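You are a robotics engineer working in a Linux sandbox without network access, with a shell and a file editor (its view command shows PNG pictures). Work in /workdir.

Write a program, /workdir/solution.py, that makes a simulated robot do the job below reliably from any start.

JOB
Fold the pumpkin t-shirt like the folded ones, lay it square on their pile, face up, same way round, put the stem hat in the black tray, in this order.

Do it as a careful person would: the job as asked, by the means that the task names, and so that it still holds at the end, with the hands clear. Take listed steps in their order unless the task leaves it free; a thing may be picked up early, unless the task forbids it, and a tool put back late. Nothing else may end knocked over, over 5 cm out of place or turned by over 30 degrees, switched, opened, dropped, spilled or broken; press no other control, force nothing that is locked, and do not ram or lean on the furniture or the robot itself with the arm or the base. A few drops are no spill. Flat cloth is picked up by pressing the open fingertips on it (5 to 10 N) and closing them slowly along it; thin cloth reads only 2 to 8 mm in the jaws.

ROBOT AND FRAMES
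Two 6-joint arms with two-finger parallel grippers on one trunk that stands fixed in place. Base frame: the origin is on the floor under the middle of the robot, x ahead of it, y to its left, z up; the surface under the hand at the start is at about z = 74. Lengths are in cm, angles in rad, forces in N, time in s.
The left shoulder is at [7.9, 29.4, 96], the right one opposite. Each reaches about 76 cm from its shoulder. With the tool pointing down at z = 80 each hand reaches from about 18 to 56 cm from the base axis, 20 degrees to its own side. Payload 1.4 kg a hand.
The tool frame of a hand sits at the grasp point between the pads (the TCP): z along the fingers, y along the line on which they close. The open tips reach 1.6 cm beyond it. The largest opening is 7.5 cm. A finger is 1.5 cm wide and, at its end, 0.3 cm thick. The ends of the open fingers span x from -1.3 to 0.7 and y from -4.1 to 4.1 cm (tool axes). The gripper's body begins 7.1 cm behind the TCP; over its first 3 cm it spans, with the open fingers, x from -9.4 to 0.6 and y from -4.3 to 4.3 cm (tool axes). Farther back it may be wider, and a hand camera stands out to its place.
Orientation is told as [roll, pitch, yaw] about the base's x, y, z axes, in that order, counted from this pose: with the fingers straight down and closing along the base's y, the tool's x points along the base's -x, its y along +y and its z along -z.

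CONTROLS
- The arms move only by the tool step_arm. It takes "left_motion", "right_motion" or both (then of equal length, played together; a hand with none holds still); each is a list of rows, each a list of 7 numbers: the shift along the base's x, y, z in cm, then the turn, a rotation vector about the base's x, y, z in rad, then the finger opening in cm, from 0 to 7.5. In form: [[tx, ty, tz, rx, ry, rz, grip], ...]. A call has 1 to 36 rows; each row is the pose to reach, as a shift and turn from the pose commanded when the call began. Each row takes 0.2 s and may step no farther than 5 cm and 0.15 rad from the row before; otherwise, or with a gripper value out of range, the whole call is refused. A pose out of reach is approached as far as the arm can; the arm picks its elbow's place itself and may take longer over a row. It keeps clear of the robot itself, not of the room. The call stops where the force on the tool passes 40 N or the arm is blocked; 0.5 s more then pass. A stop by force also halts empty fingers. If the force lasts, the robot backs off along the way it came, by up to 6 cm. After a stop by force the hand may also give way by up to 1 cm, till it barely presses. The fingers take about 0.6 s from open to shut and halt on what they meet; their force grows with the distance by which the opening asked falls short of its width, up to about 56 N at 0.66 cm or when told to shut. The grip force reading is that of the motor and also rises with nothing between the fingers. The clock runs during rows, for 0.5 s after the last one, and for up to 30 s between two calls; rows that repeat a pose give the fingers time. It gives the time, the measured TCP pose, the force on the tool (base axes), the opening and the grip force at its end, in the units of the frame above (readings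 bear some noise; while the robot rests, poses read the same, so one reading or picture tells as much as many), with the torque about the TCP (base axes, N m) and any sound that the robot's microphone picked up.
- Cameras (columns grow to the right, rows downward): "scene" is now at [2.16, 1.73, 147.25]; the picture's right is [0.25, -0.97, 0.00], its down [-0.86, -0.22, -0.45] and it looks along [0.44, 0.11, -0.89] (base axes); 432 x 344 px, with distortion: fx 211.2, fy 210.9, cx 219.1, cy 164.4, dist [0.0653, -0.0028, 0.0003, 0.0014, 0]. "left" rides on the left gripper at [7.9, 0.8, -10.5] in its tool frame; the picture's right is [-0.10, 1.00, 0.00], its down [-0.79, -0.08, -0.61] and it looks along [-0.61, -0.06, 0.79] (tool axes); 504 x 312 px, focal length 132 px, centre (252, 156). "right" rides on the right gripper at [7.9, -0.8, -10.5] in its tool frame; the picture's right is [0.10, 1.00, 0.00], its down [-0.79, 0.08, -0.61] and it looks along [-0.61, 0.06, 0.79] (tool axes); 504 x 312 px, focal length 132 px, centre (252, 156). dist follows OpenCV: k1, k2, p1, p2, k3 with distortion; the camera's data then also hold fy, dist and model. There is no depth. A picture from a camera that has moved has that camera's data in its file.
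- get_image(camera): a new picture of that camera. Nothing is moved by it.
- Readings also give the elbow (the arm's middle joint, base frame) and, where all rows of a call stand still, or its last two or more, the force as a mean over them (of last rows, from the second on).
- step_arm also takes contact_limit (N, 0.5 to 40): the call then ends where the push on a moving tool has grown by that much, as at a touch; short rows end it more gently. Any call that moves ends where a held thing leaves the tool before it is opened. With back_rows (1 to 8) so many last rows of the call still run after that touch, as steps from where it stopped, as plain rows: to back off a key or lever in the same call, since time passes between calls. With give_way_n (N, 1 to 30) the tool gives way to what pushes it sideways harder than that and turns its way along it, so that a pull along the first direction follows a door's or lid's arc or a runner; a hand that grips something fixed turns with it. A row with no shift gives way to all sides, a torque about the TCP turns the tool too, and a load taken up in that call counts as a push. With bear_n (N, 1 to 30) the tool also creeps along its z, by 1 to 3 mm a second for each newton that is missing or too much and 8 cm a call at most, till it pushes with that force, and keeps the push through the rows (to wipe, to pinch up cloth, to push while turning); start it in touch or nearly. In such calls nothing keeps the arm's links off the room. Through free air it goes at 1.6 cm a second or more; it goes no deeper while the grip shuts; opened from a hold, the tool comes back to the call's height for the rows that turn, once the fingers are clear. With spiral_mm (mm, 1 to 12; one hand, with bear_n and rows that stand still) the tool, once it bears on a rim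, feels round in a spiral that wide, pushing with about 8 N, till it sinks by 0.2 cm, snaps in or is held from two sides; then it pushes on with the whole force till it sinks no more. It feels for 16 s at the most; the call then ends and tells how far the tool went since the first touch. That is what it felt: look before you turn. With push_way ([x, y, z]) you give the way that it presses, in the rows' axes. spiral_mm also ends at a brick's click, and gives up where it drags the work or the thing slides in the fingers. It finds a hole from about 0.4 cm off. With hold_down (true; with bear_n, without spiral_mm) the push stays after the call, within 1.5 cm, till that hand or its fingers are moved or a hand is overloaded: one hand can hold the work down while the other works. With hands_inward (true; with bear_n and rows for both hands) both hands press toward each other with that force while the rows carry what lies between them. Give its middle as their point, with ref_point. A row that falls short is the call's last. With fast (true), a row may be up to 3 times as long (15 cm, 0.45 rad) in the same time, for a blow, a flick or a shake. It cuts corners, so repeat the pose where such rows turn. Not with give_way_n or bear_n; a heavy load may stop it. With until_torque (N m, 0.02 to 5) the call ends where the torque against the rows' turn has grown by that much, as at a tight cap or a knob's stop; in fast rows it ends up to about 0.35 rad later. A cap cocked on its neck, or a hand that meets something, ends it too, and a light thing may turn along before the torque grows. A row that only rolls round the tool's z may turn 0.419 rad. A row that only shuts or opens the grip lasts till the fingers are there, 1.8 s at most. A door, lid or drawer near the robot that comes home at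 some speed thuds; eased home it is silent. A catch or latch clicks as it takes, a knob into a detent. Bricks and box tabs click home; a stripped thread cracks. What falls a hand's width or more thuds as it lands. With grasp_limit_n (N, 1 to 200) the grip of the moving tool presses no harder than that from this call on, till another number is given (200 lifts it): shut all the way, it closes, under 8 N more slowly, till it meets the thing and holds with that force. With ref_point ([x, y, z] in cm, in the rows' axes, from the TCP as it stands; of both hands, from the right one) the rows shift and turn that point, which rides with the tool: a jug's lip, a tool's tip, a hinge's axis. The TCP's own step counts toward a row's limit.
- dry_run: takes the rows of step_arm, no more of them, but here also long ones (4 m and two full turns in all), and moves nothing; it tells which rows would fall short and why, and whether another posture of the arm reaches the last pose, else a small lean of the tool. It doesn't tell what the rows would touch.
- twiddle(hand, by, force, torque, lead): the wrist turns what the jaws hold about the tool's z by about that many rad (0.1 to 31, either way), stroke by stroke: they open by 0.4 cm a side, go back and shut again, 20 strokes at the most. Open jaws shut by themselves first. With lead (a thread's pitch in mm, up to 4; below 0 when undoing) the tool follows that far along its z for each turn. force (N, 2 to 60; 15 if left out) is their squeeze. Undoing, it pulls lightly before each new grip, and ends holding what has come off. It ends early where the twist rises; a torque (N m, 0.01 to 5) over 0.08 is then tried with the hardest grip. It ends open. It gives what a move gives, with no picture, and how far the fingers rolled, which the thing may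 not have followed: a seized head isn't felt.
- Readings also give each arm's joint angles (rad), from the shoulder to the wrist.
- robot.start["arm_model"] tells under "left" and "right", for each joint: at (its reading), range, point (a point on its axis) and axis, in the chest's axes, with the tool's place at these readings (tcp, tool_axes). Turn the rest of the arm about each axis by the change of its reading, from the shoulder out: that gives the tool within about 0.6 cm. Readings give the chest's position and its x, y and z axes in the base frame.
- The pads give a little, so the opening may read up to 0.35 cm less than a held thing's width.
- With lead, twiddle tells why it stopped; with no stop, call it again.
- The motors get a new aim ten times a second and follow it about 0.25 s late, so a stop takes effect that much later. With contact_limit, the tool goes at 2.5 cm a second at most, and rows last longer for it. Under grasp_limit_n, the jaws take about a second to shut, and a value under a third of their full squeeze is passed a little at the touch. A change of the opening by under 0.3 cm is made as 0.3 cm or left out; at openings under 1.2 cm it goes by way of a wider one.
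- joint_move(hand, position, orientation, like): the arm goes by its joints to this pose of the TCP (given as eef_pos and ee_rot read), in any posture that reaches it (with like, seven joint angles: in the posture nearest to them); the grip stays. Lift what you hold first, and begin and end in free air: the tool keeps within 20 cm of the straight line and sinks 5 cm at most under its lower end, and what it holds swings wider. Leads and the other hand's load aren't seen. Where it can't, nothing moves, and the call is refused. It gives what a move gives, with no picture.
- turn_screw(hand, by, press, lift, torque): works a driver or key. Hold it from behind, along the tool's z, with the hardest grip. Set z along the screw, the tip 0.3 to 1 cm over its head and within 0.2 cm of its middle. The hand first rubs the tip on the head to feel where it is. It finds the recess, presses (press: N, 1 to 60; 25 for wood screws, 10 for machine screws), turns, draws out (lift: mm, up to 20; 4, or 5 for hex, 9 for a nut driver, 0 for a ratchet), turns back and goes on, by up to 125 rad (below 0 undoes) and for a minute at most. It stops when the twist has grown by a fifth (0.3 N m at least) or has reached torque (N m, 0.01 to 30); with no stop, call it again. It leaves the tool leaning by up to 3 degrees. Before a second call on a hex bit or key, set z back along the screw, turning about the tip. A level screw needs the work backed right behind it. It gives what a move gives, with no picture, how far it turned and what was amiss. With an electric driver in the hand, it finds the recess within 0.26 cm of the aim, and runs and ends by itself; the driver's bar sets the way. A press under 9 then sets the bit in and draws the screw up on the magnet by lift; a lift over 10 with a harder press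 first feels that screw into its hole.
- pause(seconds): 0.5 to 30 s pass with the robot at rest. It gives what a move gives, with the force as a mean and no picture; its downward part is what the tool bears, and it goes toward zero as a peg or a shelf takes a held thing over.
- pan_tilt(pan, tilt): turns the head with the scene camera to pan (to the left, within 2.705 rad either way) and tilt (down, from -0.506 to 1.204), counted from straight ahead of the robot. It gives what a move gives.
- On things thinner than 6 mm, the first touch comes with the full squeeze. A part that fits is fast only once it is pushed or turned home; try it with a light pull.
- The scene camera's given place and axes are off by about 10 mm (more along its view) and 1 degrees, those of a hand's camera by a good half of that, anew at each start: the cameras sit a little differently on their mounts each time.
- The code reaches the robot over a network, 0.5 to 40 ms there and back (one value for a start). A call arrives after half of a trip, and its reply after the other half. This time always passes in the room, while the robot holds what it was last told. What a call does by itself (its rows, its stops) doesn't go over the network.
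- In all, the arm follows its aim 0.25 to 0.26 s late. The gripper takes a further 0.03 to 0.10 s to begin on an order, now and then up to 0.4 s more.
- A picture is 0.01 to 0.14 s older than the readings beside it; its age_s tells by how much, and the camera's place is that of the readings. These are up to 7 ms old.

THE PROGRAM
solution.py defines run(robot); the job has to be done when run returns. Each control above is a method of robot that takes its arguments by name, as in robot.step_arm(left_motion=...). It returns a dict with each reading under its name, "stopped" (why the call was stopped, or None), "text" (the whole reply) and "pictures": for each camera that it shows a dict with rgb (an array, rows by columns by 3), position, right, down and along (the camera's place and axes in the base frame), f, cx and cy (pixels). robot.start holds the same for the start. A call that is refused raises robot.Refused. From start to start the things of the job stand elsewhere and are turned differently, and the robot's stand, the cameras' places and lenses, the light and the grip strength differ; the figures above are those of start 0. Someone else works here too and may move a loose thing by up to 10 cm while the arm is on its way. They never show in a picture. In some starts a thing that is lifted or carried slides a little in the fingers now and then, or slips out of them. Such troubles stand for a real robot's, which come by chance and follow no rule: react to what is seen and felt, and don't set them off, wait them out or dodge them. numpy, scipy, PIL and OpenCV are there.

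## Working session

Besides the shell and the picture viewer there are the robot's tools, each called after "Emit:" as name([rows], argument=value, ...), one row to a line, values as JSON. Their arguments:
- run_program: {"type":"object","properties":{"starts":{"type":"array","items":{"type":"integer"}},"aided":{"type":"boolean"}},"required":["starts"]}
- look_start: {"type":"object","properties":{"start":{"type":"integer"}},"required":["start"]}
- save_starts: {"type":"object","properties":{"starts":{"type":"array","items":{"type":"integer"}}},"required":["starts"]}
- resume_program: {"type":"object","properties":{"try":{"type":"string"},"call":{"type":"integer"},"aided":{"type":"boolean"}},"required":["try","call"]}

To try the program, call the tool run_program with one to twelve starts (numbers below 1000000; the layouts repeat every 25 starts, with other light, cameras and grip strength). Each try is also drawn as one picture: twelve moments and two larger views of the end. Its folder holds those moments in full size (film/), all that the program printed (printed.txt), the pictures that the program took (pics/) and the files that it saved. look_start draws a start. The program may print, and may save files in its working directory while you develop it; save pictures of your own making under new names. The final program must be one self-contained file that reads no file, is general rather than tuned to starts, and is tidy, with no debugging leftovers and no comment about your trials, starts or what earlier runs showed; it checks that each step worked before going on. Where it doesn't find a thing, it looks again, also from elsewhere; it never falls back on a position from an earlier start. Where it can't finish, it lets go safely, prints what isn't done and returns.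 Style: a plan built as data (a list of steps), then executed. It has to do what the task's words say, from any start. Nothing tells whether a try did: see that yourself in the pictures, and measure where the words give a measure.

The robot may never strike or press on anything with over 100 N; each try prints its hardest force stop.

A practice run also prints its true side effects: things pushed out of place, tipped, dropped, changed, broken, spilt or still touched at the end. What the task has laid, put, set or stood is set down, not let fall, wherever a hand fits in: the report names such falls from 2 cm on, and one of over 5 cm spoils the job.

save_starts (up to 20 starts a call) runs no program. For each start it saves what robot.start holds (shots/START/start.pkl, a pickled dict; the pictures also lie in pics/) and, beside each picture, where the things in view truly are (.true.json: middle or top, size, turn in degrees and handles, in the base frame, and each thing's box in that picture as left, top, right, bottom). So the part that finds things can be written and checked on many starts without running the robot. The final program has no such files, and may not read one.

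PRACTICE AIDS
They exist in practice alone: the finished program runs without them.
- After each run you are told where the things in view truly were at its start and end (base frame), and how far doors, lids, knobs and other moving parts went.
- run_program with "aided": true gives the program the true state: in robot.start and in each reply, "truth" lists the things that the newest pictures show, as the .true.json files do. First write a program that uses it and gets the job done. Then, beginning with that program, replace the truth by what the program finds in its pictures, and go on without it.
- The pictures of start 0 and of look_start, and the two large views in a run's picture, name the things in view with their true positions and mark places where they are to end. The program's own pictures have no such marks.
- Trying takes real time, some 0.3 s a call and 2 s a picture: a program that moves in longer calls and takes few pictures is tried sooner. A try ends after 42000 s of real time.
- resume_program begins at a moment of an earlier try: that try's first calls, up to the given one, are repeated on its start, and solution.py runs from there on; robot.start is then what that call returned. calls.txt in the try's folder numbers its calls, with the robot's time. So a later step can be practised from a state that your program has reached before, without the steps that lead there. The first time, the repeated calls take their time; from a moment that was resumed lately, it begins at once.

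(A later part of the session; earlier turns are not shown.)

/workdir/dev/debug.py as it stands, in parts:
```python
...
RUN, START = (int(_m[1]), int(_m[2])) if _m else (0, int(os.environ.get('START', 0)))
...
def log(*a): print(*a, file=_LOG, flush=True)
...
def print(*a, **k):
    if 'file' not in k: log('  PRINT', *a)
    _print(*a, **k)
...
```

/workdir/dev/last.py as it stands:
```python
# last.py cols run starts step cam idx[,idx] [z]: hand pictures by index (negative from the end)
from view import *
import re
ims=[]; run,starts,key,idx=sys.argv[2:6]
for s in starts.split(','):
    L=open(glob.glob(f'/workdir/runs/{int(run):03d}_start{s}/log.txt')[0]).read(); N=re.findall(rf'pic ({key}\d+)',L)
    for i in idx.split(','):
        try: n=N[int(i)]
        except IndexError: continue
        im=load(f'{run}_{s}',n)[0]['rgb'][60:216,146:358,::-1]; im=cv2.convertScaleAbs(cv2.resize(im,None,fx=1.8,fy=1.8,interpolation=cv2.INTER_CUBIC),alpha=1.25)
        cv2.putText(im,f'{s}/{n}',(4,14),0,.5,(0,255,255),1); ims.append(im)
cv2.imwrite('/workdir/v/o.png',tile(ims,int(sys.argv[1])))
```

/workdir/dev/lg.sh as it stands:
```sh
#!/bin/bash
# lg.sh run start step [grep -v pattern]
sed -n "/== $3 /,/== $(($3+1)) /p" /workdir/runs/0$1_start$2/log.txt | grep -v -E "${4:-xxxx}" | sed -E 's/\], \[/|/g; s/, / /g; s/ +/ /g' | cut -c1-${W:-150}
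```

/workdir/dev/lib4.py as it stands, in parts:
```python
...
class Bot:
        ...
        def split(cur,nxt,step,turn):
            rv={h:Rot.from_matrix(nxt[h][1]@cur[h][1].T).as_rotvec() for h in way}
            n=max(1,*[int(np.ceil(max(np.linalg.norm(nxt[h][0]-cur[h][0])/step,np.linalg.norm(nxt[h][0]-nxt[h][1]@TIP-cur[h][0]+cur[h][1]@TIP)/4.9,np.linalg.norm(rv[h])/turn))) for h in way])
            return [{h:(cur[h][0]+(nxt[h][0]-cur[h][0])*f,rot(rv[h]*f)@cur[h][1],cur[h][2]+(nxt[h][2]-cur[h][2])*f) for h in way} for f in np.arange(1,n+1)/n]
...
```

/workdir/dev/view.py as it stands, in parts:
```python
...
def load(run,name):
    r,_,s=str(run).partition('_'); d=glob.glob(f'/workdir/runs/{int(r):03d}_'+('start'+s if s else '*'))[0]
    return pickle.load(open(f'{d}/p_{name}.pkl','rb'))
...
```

View /workdir/v/o.png

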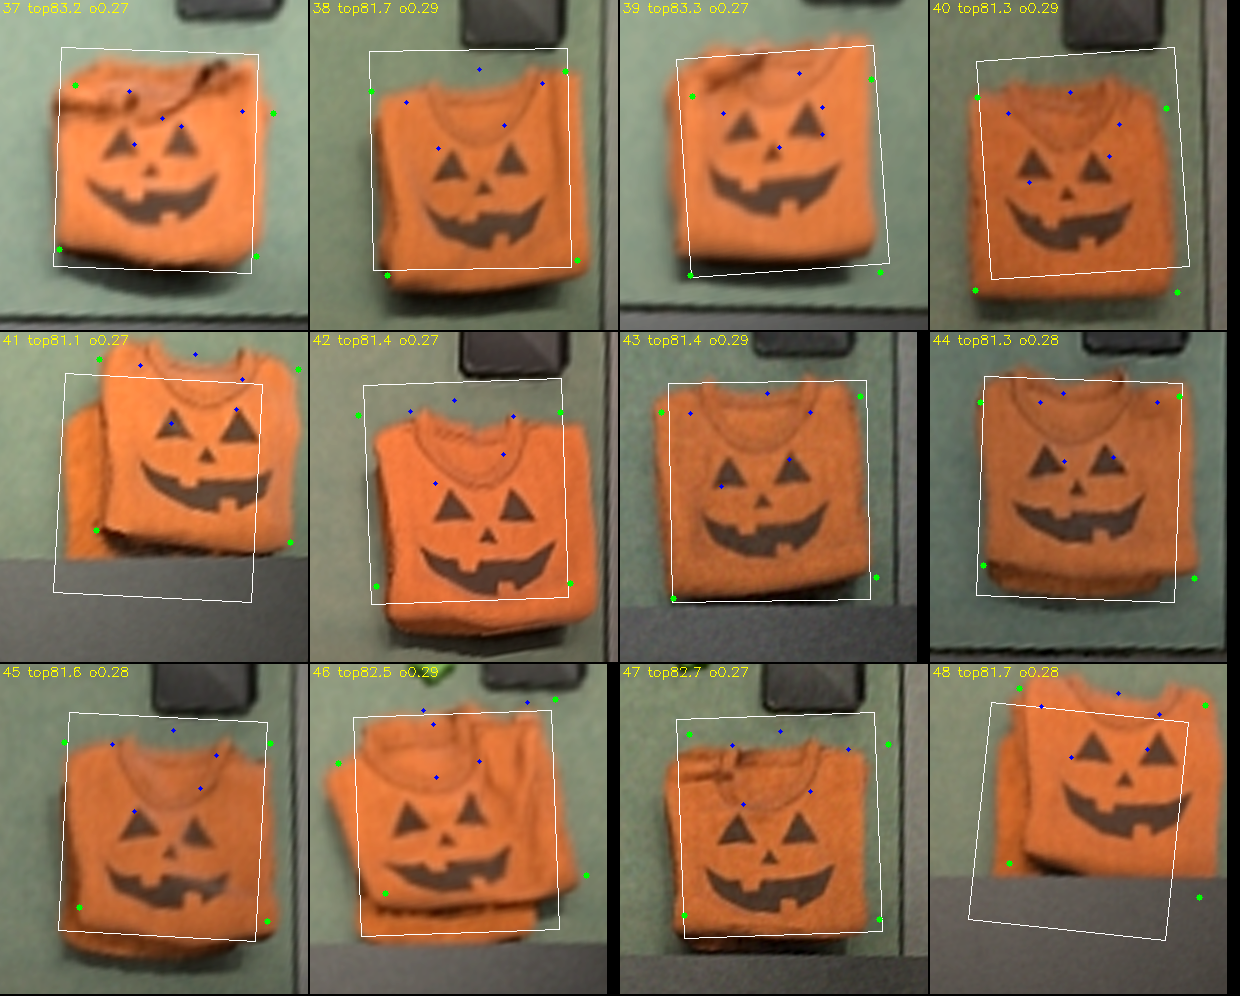

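```bash
cd /workdir/dev; cat > a26.py <<'E'
# a26.py RUN..: square-up slides: where the hands pressed, how low they sank, what moved
from view import *
import re
num=lambda t:np.array(re.findall(r'-?[\d.]+',t),float)
for run in sys.argv[1:]:
  st=13 if int(run)>30 else 12
  for d in sorted(glob.glob(f'/workdir/runs/{int(run):03d}_start*')):
    s=d.split('start')[-1]; txt=open(d+'/log.txt').read()
    if f'== {st} ' not in txt: continue
    sec=txt.split(f'== {st} ')[1].split('\n== ')[0]; parts=re.split(r'\d+ pic (\w+) ',sec)[1:]
    for i in range(0,len(parts)-2,2):
        a,body,b=parts[i:i+3]
        if 'press' not in body: continue
        pos={}
        for line in body.split('\n'):
            if ' press ' in line:
                for h,p in re.findall(r' ([lr])\[(.*?)\]',line): pos[h]=num(p)
        end=[l for l in body.split('\n') if ' drag ' in l][-2]; e={h:num(p) for h,p in re.findall(r' ([lr])\[(.*?)\]',end)}
        g=lambda n,k:max([t for t in load(f'{run}_{s}',n)[1]['truth'] if t['name'].startswith(k)],key=lambda t:t['centre'][2])['centre']
        try: P0,P1=np.array(g(a,'folded')),np.array(g(b,'folded'))
        except ValueError: continue
        T0,T1=np.array(g(a,'pumpkin')),np.array(g(b,'pumpkin')); m=re.search(r'shift \[(.*?)\] turn ([-\d.]+)',body)
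        print(run,s,f"pile {P0[0]:.0f},{P0[1]:.0f} est {num(m[1]).round(1)} {m[2]:>5} true dy {T0[1]-P0[1]:4.1f} | read y-pile L {pos['l'][1]-P0[1]:4.1f} R {pos['r'][1]-P0[1]:5.1f} z L {pos['l'][2]} R {pos['r'][2]} end z {e['l'][2]} {e['r'][2]} | shirt moved {(T1-T0)[:2].round(1)} pile {(P1-P0)[:2].round(1)}")
E
python3 a26.py 30 31 32 34
```

```text
30 200 pile 28,-17 est [0.6 2. ]  -4.0 true dy  1.4 | read y-pile L  5.2 R  -5.0 z L 80.3 R 79.0 end z 80.3 79.0 | shirt moved [-0.4 -1.6] pile [0. 0.]
30 201 pile 28,-11 est [3.2 2.1] -10.0 true dy  1.4 | read y-pile L  5.8 R  -4.2 z L 79.9 R 78.7 end z 80.1 78.7 | shirt moved [-3.3 -1.6] pile [0. 0.]
30 202 pile 28,-22 est [ 2.9 -0.9]   3.0 true dy -0.8 | read y-pile L  1.7 R  -8.6 z L 80.0 R 79.2 end z 80.2 79.2 | shirt moved [-3.2  0.6] pile [0. 0.]
30 205 pile 28,-15 est [4.5 1.9] -12.0 true dy  0.5 | read y-pile L  6.3 R  -3.9 z L 79.6 R 78.7 end z 79.8 78.7 | shirt moved [-4.8 -2.1] pile [0. 0.]
30 206 pile 33,-16 est [-0.8 -0.3]  -5.0 true dy -0.2 | read y-pile L  2.6 R  -7.4 z L 80.2 R 79.3 end z 80.3 79.2 | shirt moved [0.1 0.1] pile [0.  0.1]
30 207 pile 28,-12 est [4.  2.2]   1.0 true dy  1.5 | read y-pile L  5.9 R  -4.3 z L 80.2 R 79.6 end z 80.4 79.7 | shirt moved [-4.1 -1.8] pile [0. 0.]
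30 208 pile 33,-19 est [0.6 0.2]  12.0 true dy -0.9 | read y-pile L  4.2 R  -5.6 z L 79.5 R 79.1 end z 79.4 79.0 | shirt moved [-0.7 -0.2] pile [0. 0.]
30 209 pile 28,-10 est [2.2 0.6]  -4.0 true dy  2.9 | read y-pile L  5.4 R  -4.8 z L 79.0 R 79.3 end z 78.9 79.1 | shirt moved [-1.8  0. ] pile [-0.1  0. ]
30 210 pile 33,-20 est [4.6 0.5]  -2.0 true dy  0.5 | read y-pile L  5.0 R  -5.1 z L 79.7 R 79.1 end z 79.5 79.1 | shirt moved [-4.4 -0.4] pile [-0.1  0. ]
30 231 pile 33,-16 est [ 0.9 -1. ]  15.0 true dy -3.0 | read y-pile L  1.9 R  -8.3 z L 80.2 R 79.3 end z 80.0 79.6 | shirt moved [-1.8  1.4] pile [-0.3  0.8]
30 233 pile 33,-19 est [0.8 1. ]  -3.0 true dy  0.9 | read y-pile L  5.0 R  -4.5 z L 79.7 R 78.7 end z 79.6 78.7 | shirt moved [-0.9 -1. ] pile [0. 0.]
30 235 pile 33,-20 est [-1.3  0.5]  -6.0 true dy  3.8 | read y-pile L  4.9 R  -5.4 z L 79.3 R 78.7 end z 79.2 78.8 | shirt moved [0.3 0. ] pile [ 0.  -0.1]
31 250 pile 28,-17 est [3.7 0.3]   1.0 true dy -0.7 | read y-pile L  3.0 R  -6.6 z L 80.5 R 79.1 end z 80.8 79.1 | shirt moved [-3.9 -0.3] pile [0. 0.]
31 252 pile 28,-22 est [8.  1.6]  -2.0 true dy  1.0 | read y-pile L  5.4 R  -5.0 z L 79.9 R 79.2 end z 80.1 79.1 | shirt moved [-8.2 -1.5] pile [0. 0.]
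31 254 pile 28,-24 est [3.2 0.3]  -6.0 true dy -0.6 | read y-pile L  5.4 R  -4.5 z L 79.0 R 79.0 end z 78.9 79.0 | shirt moved [-3.4 -0.6] pile [-0.1  0. ]
31 255 pile 28,-15 est [7.7 2.2] -12.0 true dy  1.5 | read y-pile L  6.3 R  -4.5 z L 79.7 R 78.9 end z 79.7 78.9 | shirt moved [-8.2 -2.1] pile [-0.1  0. ]
31 256 pile 33,-16 est [-2.9  0.2]   8.0 true dy  0.1 | read y-pile L  3.2 R  -6.5 z L 80.3 R 79.4 end z 79.9 79.2 | shirt moved [1.7 0. ] pile [0.1 0. ]
31 281 pile 33,-16 est [2.  0.3]   4.0 true dy -0.5 | read y-pile L  2.7 R  -7.7 z L 80.4 R 79.3 end z 80.6 79.1 | shirt moved [-2.1 -0.6] pile [-0.2  0.2]
31 283 pile 33,-19 est [-3.4  0.5]   4.0 true dy -0.7 | read y-pile L  5.2 R  -4.7 z L 79.5 R 79.2 end z 79.2 79.0 | shirt moved [2. 0.] pile [0. 0.]
31 285 pile 33,-20 est [1.8 1.2] -10.0 true dy  1.0 | read y-pile L  6.0 R  -4.1 z L 79.5 R 79.2 end z 79.4 79.1 | shirt moved [-1.8 -1. ] pile [-0.1 -0.1]
32 300 pile 28,-17 est [3.8 0.2]  -1.0 true dy -0.6 | read y-pile L  2.4 R  -7.7 z L 80.4 R 79.2 end z 80.7 79.1 | shirt moved [-3.7  0.3] pile [0. 0.]
32 303 pile 33,-26 est [3.8 0.4]  -3.0 true dy -0.8 | read y-pile L  1.9 R  -8.0 z L 80.7 R 79.3 end z 80.7 79.3 | shirt moved [-3.8  0. ] pile [-0.1  0. ]
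32 304 pile 28,-24 est [ 1.3 -1. ]  -3.0 true dy -1.3 | read y-pile L  4.1 R  -6.5 z L 79.0 R 79.0 end z 78.9 79.0 | shirt moved [-1.1  1.3] pile [0. 0.]
32 305 pile 28,-15 est [ 3. -0.]   4.0 true dy -1.4 | read y-pile L  2.7 R  -7.7 z L 79.6 R 78.8 end z 79.5 78.8 | shirt moved [-3.5  0.5] pile [0. 0.]
32 307 pile 28,-12 est [3.7 0.5]   8.0 true dy -0.2 | read y-pile L  3.5 R  -6.6 z L 80.3 R 79.5 end z 80.4 79.8 | shirt moved [-3.4 -0.5] pile [0. 0.]
32 308 pile 33,-19 est [0.8 0.9]   5.0 true dy  0.2 | read y-pile L  4.7 R  -5.3 z L 79.6 R 79.0 end z 79.6 79.1 | shirt moved [-0.4 -0.3] pile [0. 0.]
32 309 pile 28,-10 est [ 3.4 -1. ]   5.0 true dy -1.5 | read y-pile L  3.2 R  -6.9 z L 79.1 R 79.2 end z 78.8 79.4 | shirt moved [-2.5  1.1] pile [-0.1  0. ]
32 310 pile 33,-20 est [ 0.5 -1.6]   8.0 true dy -1.9 | read y-pile L  2.2 R  -7.9 z L 79.6 R 79.1 end z 79.4 79.1 | shirt moved [-0.6  1.2] pile [0. 0.]
32 333 pile 33,-19 est [-1.   0.9]   7.0 true dy -0.7 | read y-pile L  4.5 R  -4.6 z L 79.5 R 78.9 end z 79.3 78.9 | shirt moved [ 0.1 -0.2] pile [0. 0.]
32 335 pile 33,-20 est [-0.1  1.3]   9.0 true dy  0.6 | read y-pile L  5.7 R  -4.7 z L 79.3 R 79.3 end z 79.2 79.1 | shirt moved [-0.2 -0.2] pile [ 0.  -0.1]
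34 37 pile 33,-18 est [4.7 0.9]  -8.0 true dy -0.3 | read y-pile L  4.5 R  -5.8 z L 79.8 R 79.6 end z 79.8 79.7 | shirt moved [-4.5 -0.3] pile [ 0.  -0.1]
34 38 pile 34,-22 est [1.1 1.2]   4.0 true dy  0.2 | read y-pile L  4.7 R  -5.4 z L 79.3 R 79.2 end z 79.2 79.2 | shirt moved [-1.3 -0.6] pile [0. 0.]
34 39 pile 33,-18 est [4.2 0.4]  -1.0 true dy -0.2 | read y-pile L  4.4 R  -5.9 z L 79.7 R 79.4 end z 79.7 79.3 | shirt moved [-4.1  0.2] pile [0. 0.]
34 41 pile 28,-21 est [ 5.  -1.9]  -1.0 true dy -2.7 | read y-pile L  0.3 R  -9.7 z L 80.1 R 77.7 end z 80.2 76.5 | shirt moved [-5.3  2.4] pile [-4.7  3.3]
34 42 pile 33,-22 est [1.2 0.8]   5.0 true dy -0.1 | read y-pile L  4.5 R  -5.9 z L 79.5 R 79.1 end z 79.4 79.1 | shirt moved [-1.2 -0.3] pile [-0.1 -0.1]
34 43 pile 28,-12 est [2.6 0.7]   2.0 true dy  0.5 | read y-pile L  3.5 R  -6.4 z L 79.7 R 79.3 end z 79.7 79.6 | shirt moved [-2.6 -0.1] pile [0. 0.]
34 44 pile 34,-11 est [2.4 0.8]   1.0 true dy -0.6 | read y-pile L  3.3 R  -7.1 z L 80.4 R 79.3 end z 80.5 79.3 | shirt moved [-1.8 -0.1] pile [0. 0.]
34 45 pile 33,-26 est [ 2.1 -1. ]  -4.0 true dy -1.4 | read y-pile L  1.8 R  -8.3 z L 80.0 R 79.1 end z 79.7 79.1 | shirt moved [-1.3  0.5] pile [-0.1  0. ]
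34 46 pile 28,-12 est [5.6 0.4]   8.0 true dy -1.3 | read y-pile L  3.5 R  -6.2 z L 80.0 R 79.4 end z 80.1 79.1 | shirt moved [-3.5  0.2] pile [-0.1  0. ]
34 47 pile 28,-20 est [ 1.8 -0. ]   2.0 true dy -0.5 | read y-pile L  3.4 R  -7.0 z L 79.9 R 79.5 end z 80.0 79.4 | shirt moved [-2.   0.4] pile [-0.1  0. ]
34 48 pile 28,-15 est [ 5.4 -1.4]   6.0 true dy -1.9 | read y-pile L  1.4 R  -8.7 z L 80.0 R 78.8 end z 80.1 78.7 | shirt moved [-5.8  1.8] pile [-4.5  2.7]
```

```bash
cd /workdir/dev; for s in 46 37; do W=190 ./lg.sh 34 $s 7 "rise|park" | cut -c1-160 | tail -22; done; python3 last.py 4 34 46,37 7l -4,-3,-2,-1; cp ../v/o.png ../v/a.png;  python3 last.py 4 34 46,37 7r -2,-1; python3 - <<'E'
import cv2,numpy as np
cv2.imwrite('/workdir/v/o.png',np.vstack([cv2.imread('/workdir/v/a.png'),cv2.imread('/workdir/v/o.png')]))
E
```

```text
90 [104] carry l[20.5 30.9 93.1][6 -26 -91] F[0 -2 -1] o0.38/59 r[18.4 18.7 93.6][-12 -33 93] F[0 0 -1] o0.4/49 
91 pic 7l4 [[19.3 18.6 92.7|20.9 29.9 93.6|39.6 21.6 74.9|39.3 26.7 75.8]] [46.2 21.3 74.2] 94.4
92 pic 7r4 [[19.3 18.6 92.7|20.9 29.9 93.6|39.6 21.6 74.9|39.3 26.7 75.8]] [46.2 21.3 74.2] 94.4
93 [106] carry l[29.8 30.9 87.5][5 -32 -94] F[-2 -2 0] o0.38/59 r[27.5 18.7 89.3][-7 -34 91] F[-1 -1 -1] o0.4/49 
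94 pic 7l5 [[28.2 18.7 88.7|30.1 30.3 88.4|39.6 21.6 74.9|39.2 26.7 75.8]] [46.1 21.3 74.2] 90.2
 > match [-0.3 1.9] q0.98 at [45.55 32.51]
95 pic 7r5 [[28.2 18.7 88.7|30.1 30.3 88.4|39.6 21.6 74.9|39.2 26.7 75.8]] [46.1 21.3 74.2] 90.2
 > match [1.4 0.1] q0.95 at [44.95 19.22]
96 [107] carry l[36.5 32.4 79.7][0 -34 -93] F[-2 -2 0] o0.38/59 r[35.9 20.3 80.7][-1 -35 88] F[0 0 0] o0.4/49 
97 pic 7l6 [[36.4 20.3 80.1|36.9 31.9 80.8|39.6 21.6 74.9|39.3 26.7 75.7]] [46.2 21.3 74.2] 81.6
 > match [-0.1 -0.3] q0.99 at [45.45 32.21]
98 pic 7r6 [[36.4 20.3 80.1|36.9 31.9 80.8|39.6 21.6 74.9|39.3 26.7 75.7]] [46.2 21.3 74.2] 81.6
 > match [-0.5 -0.4] q0.92 at [44.45 18.82]
 > centre -0.49
99 [109] carry l[39.7 31.4 76.8][0 -34 -93] F[-2 -2 0] o0.38/59 r[38.8 19.5 77.7][-1 -35 88] F[-2 -1 1] o0.4/49 
100 pic 7l7 [[39.2 19.5 77.2|40.0 31.0 77.9|39.7 21.5 74.6|39.9 26.7 74.8]] [46.2 21.2 74.2] 78.7
101 [111] release l[41.8 33.5 81.4][-1 -34 -92] F[0 0 -1] o2.53/0 r[40.6 16.3 81.4][0 -33 87] F[1 3 0] o2.48/0 
102 pic 7l8 [[42.9 19.7 76.1|42.8 30.5 76.2|39.8 21.5 74.6|39.8 26.7 75.2]] [46.2 21.2 74.2] 78.0
103 [112] let_fall l[39.1 39.6 84.4][-3 -29 -85] F[1 1 -1] o2.53/0 r[37.3 10.2 84.5][0 -32 87] F[2 2 0] o2.48/0 
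106 pic 7s1 [[42.9 19.7 76.1|42.8 30.5 76.2|39.8 21.5 74.6|39.8 26.7 75.2]] [46.2 21.2 74.2] 78.0
 > after: True shirt [25.41 26.16] -2.9 box [35.59 25.57] -1.0 [20.02 18.94 0.99]
== 8 turn the folded shirt round (call 106) bias [ 1.2 -2.1]
96 [118] carry l[20.4 23.5 93.2][11 -34 -100] F[0 -2 1] o0.35/39 r[18.4 11. 93.4][-12 -34 93] F[0 1 -2] o0.27/53 
97 pic 7l4 [[18.9 12.9 93.6|20.3 23.0 93.7|38.7 14.7 74.9|39.0 19.2 75.6]] [45.8 16.2 74.2] 94.7
98 pic 7r4 [[18.9 12.9 93.6|20.3 23.0 93.7|38.7 14.7 74.9|39.0 19.2 75.6]] [45.8 16.2 74.2] 94.7
99 [120] carry l[30.1 23.1 87.5][6 -34 -97] F[-2 -1 -1] o0.35/39 r[27.7 10.7 88.6][-7 -34 90] F[-1 -1 -1] o0.27/52 
100 pic 7l5 [[28.1 12.7 89.0|30.1 22.7 88.2|38.7 14.7 74.9|39.0 19.2 75.6]] [45.8 16.3 74.2] 89.4
 > match [-1.2 1.3] q0.99 at [44.76 25.12]
101 pic 7r5 [[28.1 12.7 89.0|30.1 22.7 88.2|38.7 14.7 74.9|39.0 19.2 75.6]] [45.8 16.3 74.2] 89.4
 > match [0.3 0.9] q0.96 at [43.88 11.75]
102 [121] carry l[35.9 23.9 79.6][0 -34 -94] F[-1 -1 0] o0.35/38 r[34.9 11.6 80.2][-1 -34 87] F[-2 -1 0] o0.27/53 
103 pic 7l6 [[35.1 13.6 80.8|36.0 23.5 80.3|38.7 14.7 74.9|39.0 19.3 75.5]] [45.8 16.3 74.2] 81.2
 > match [0.3 0.3] q0.98 at [45.06 25.42]
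104 pic 7r6 [[35.1 13.6 80.8|36.0 23.5 80.3|38.7 14.7 74.9|39.0 19.3 75.5]] [45.8 16.3 74.2] 81.2
 > match [-0.1 -0.6] q0.95 at [43.78 11.15]
 > centre -0.15
105 [122] carry l[39.1 24.1 76.8][0 -34 -94] F[0 0 0] o0.35/39 r[38. 11.8 77.5][-1 -34 87] F[-1 0 2] o0.27/53 
106 pic 7l7 [[38.3 13.8 78.2|39.2 23.8 77.4|39.5 14.8 74.8|40.0 19.4 75.4]] [46.5 16.2 74.2] 78.5
107 [124] release l[41. 26.4 81.4][-1 -34 -93] F[0 1 0] o2.5/0 r[39.7 9.1 81.6][0 -33 86] F[1 2 0] o2.46/0 
108 pic 7l8 [[41.4 14.0 76.2|41.4 23.3 76.4|39.5 14.8 74.7|40.0 19.4 75.3]] [46.5 16.2 74.2] 78.3
109 [125] let_fall l[38.5 32.7 84.5][-1 -34 -93] F[1 1 -1] o2.5/0 r[36.4 3.1 84.7][0 -32 86] F[1 2 0] o2.46/0 
112 pic 7s1 [[41.4 14.0 76.2|41.4 23.3 76.4|39.5 14.8 74.7|40.0 19.4 75.3]] [46.5 16.2 74.2] 78.3
 > after: True shirt [28.59 18.37] -3.8 box [37.58 18.11] -3.0 [20.28 19.06 0.99]
== 8 turn the folded shirt round (call 112) bias [-0.5 -0.9]
```

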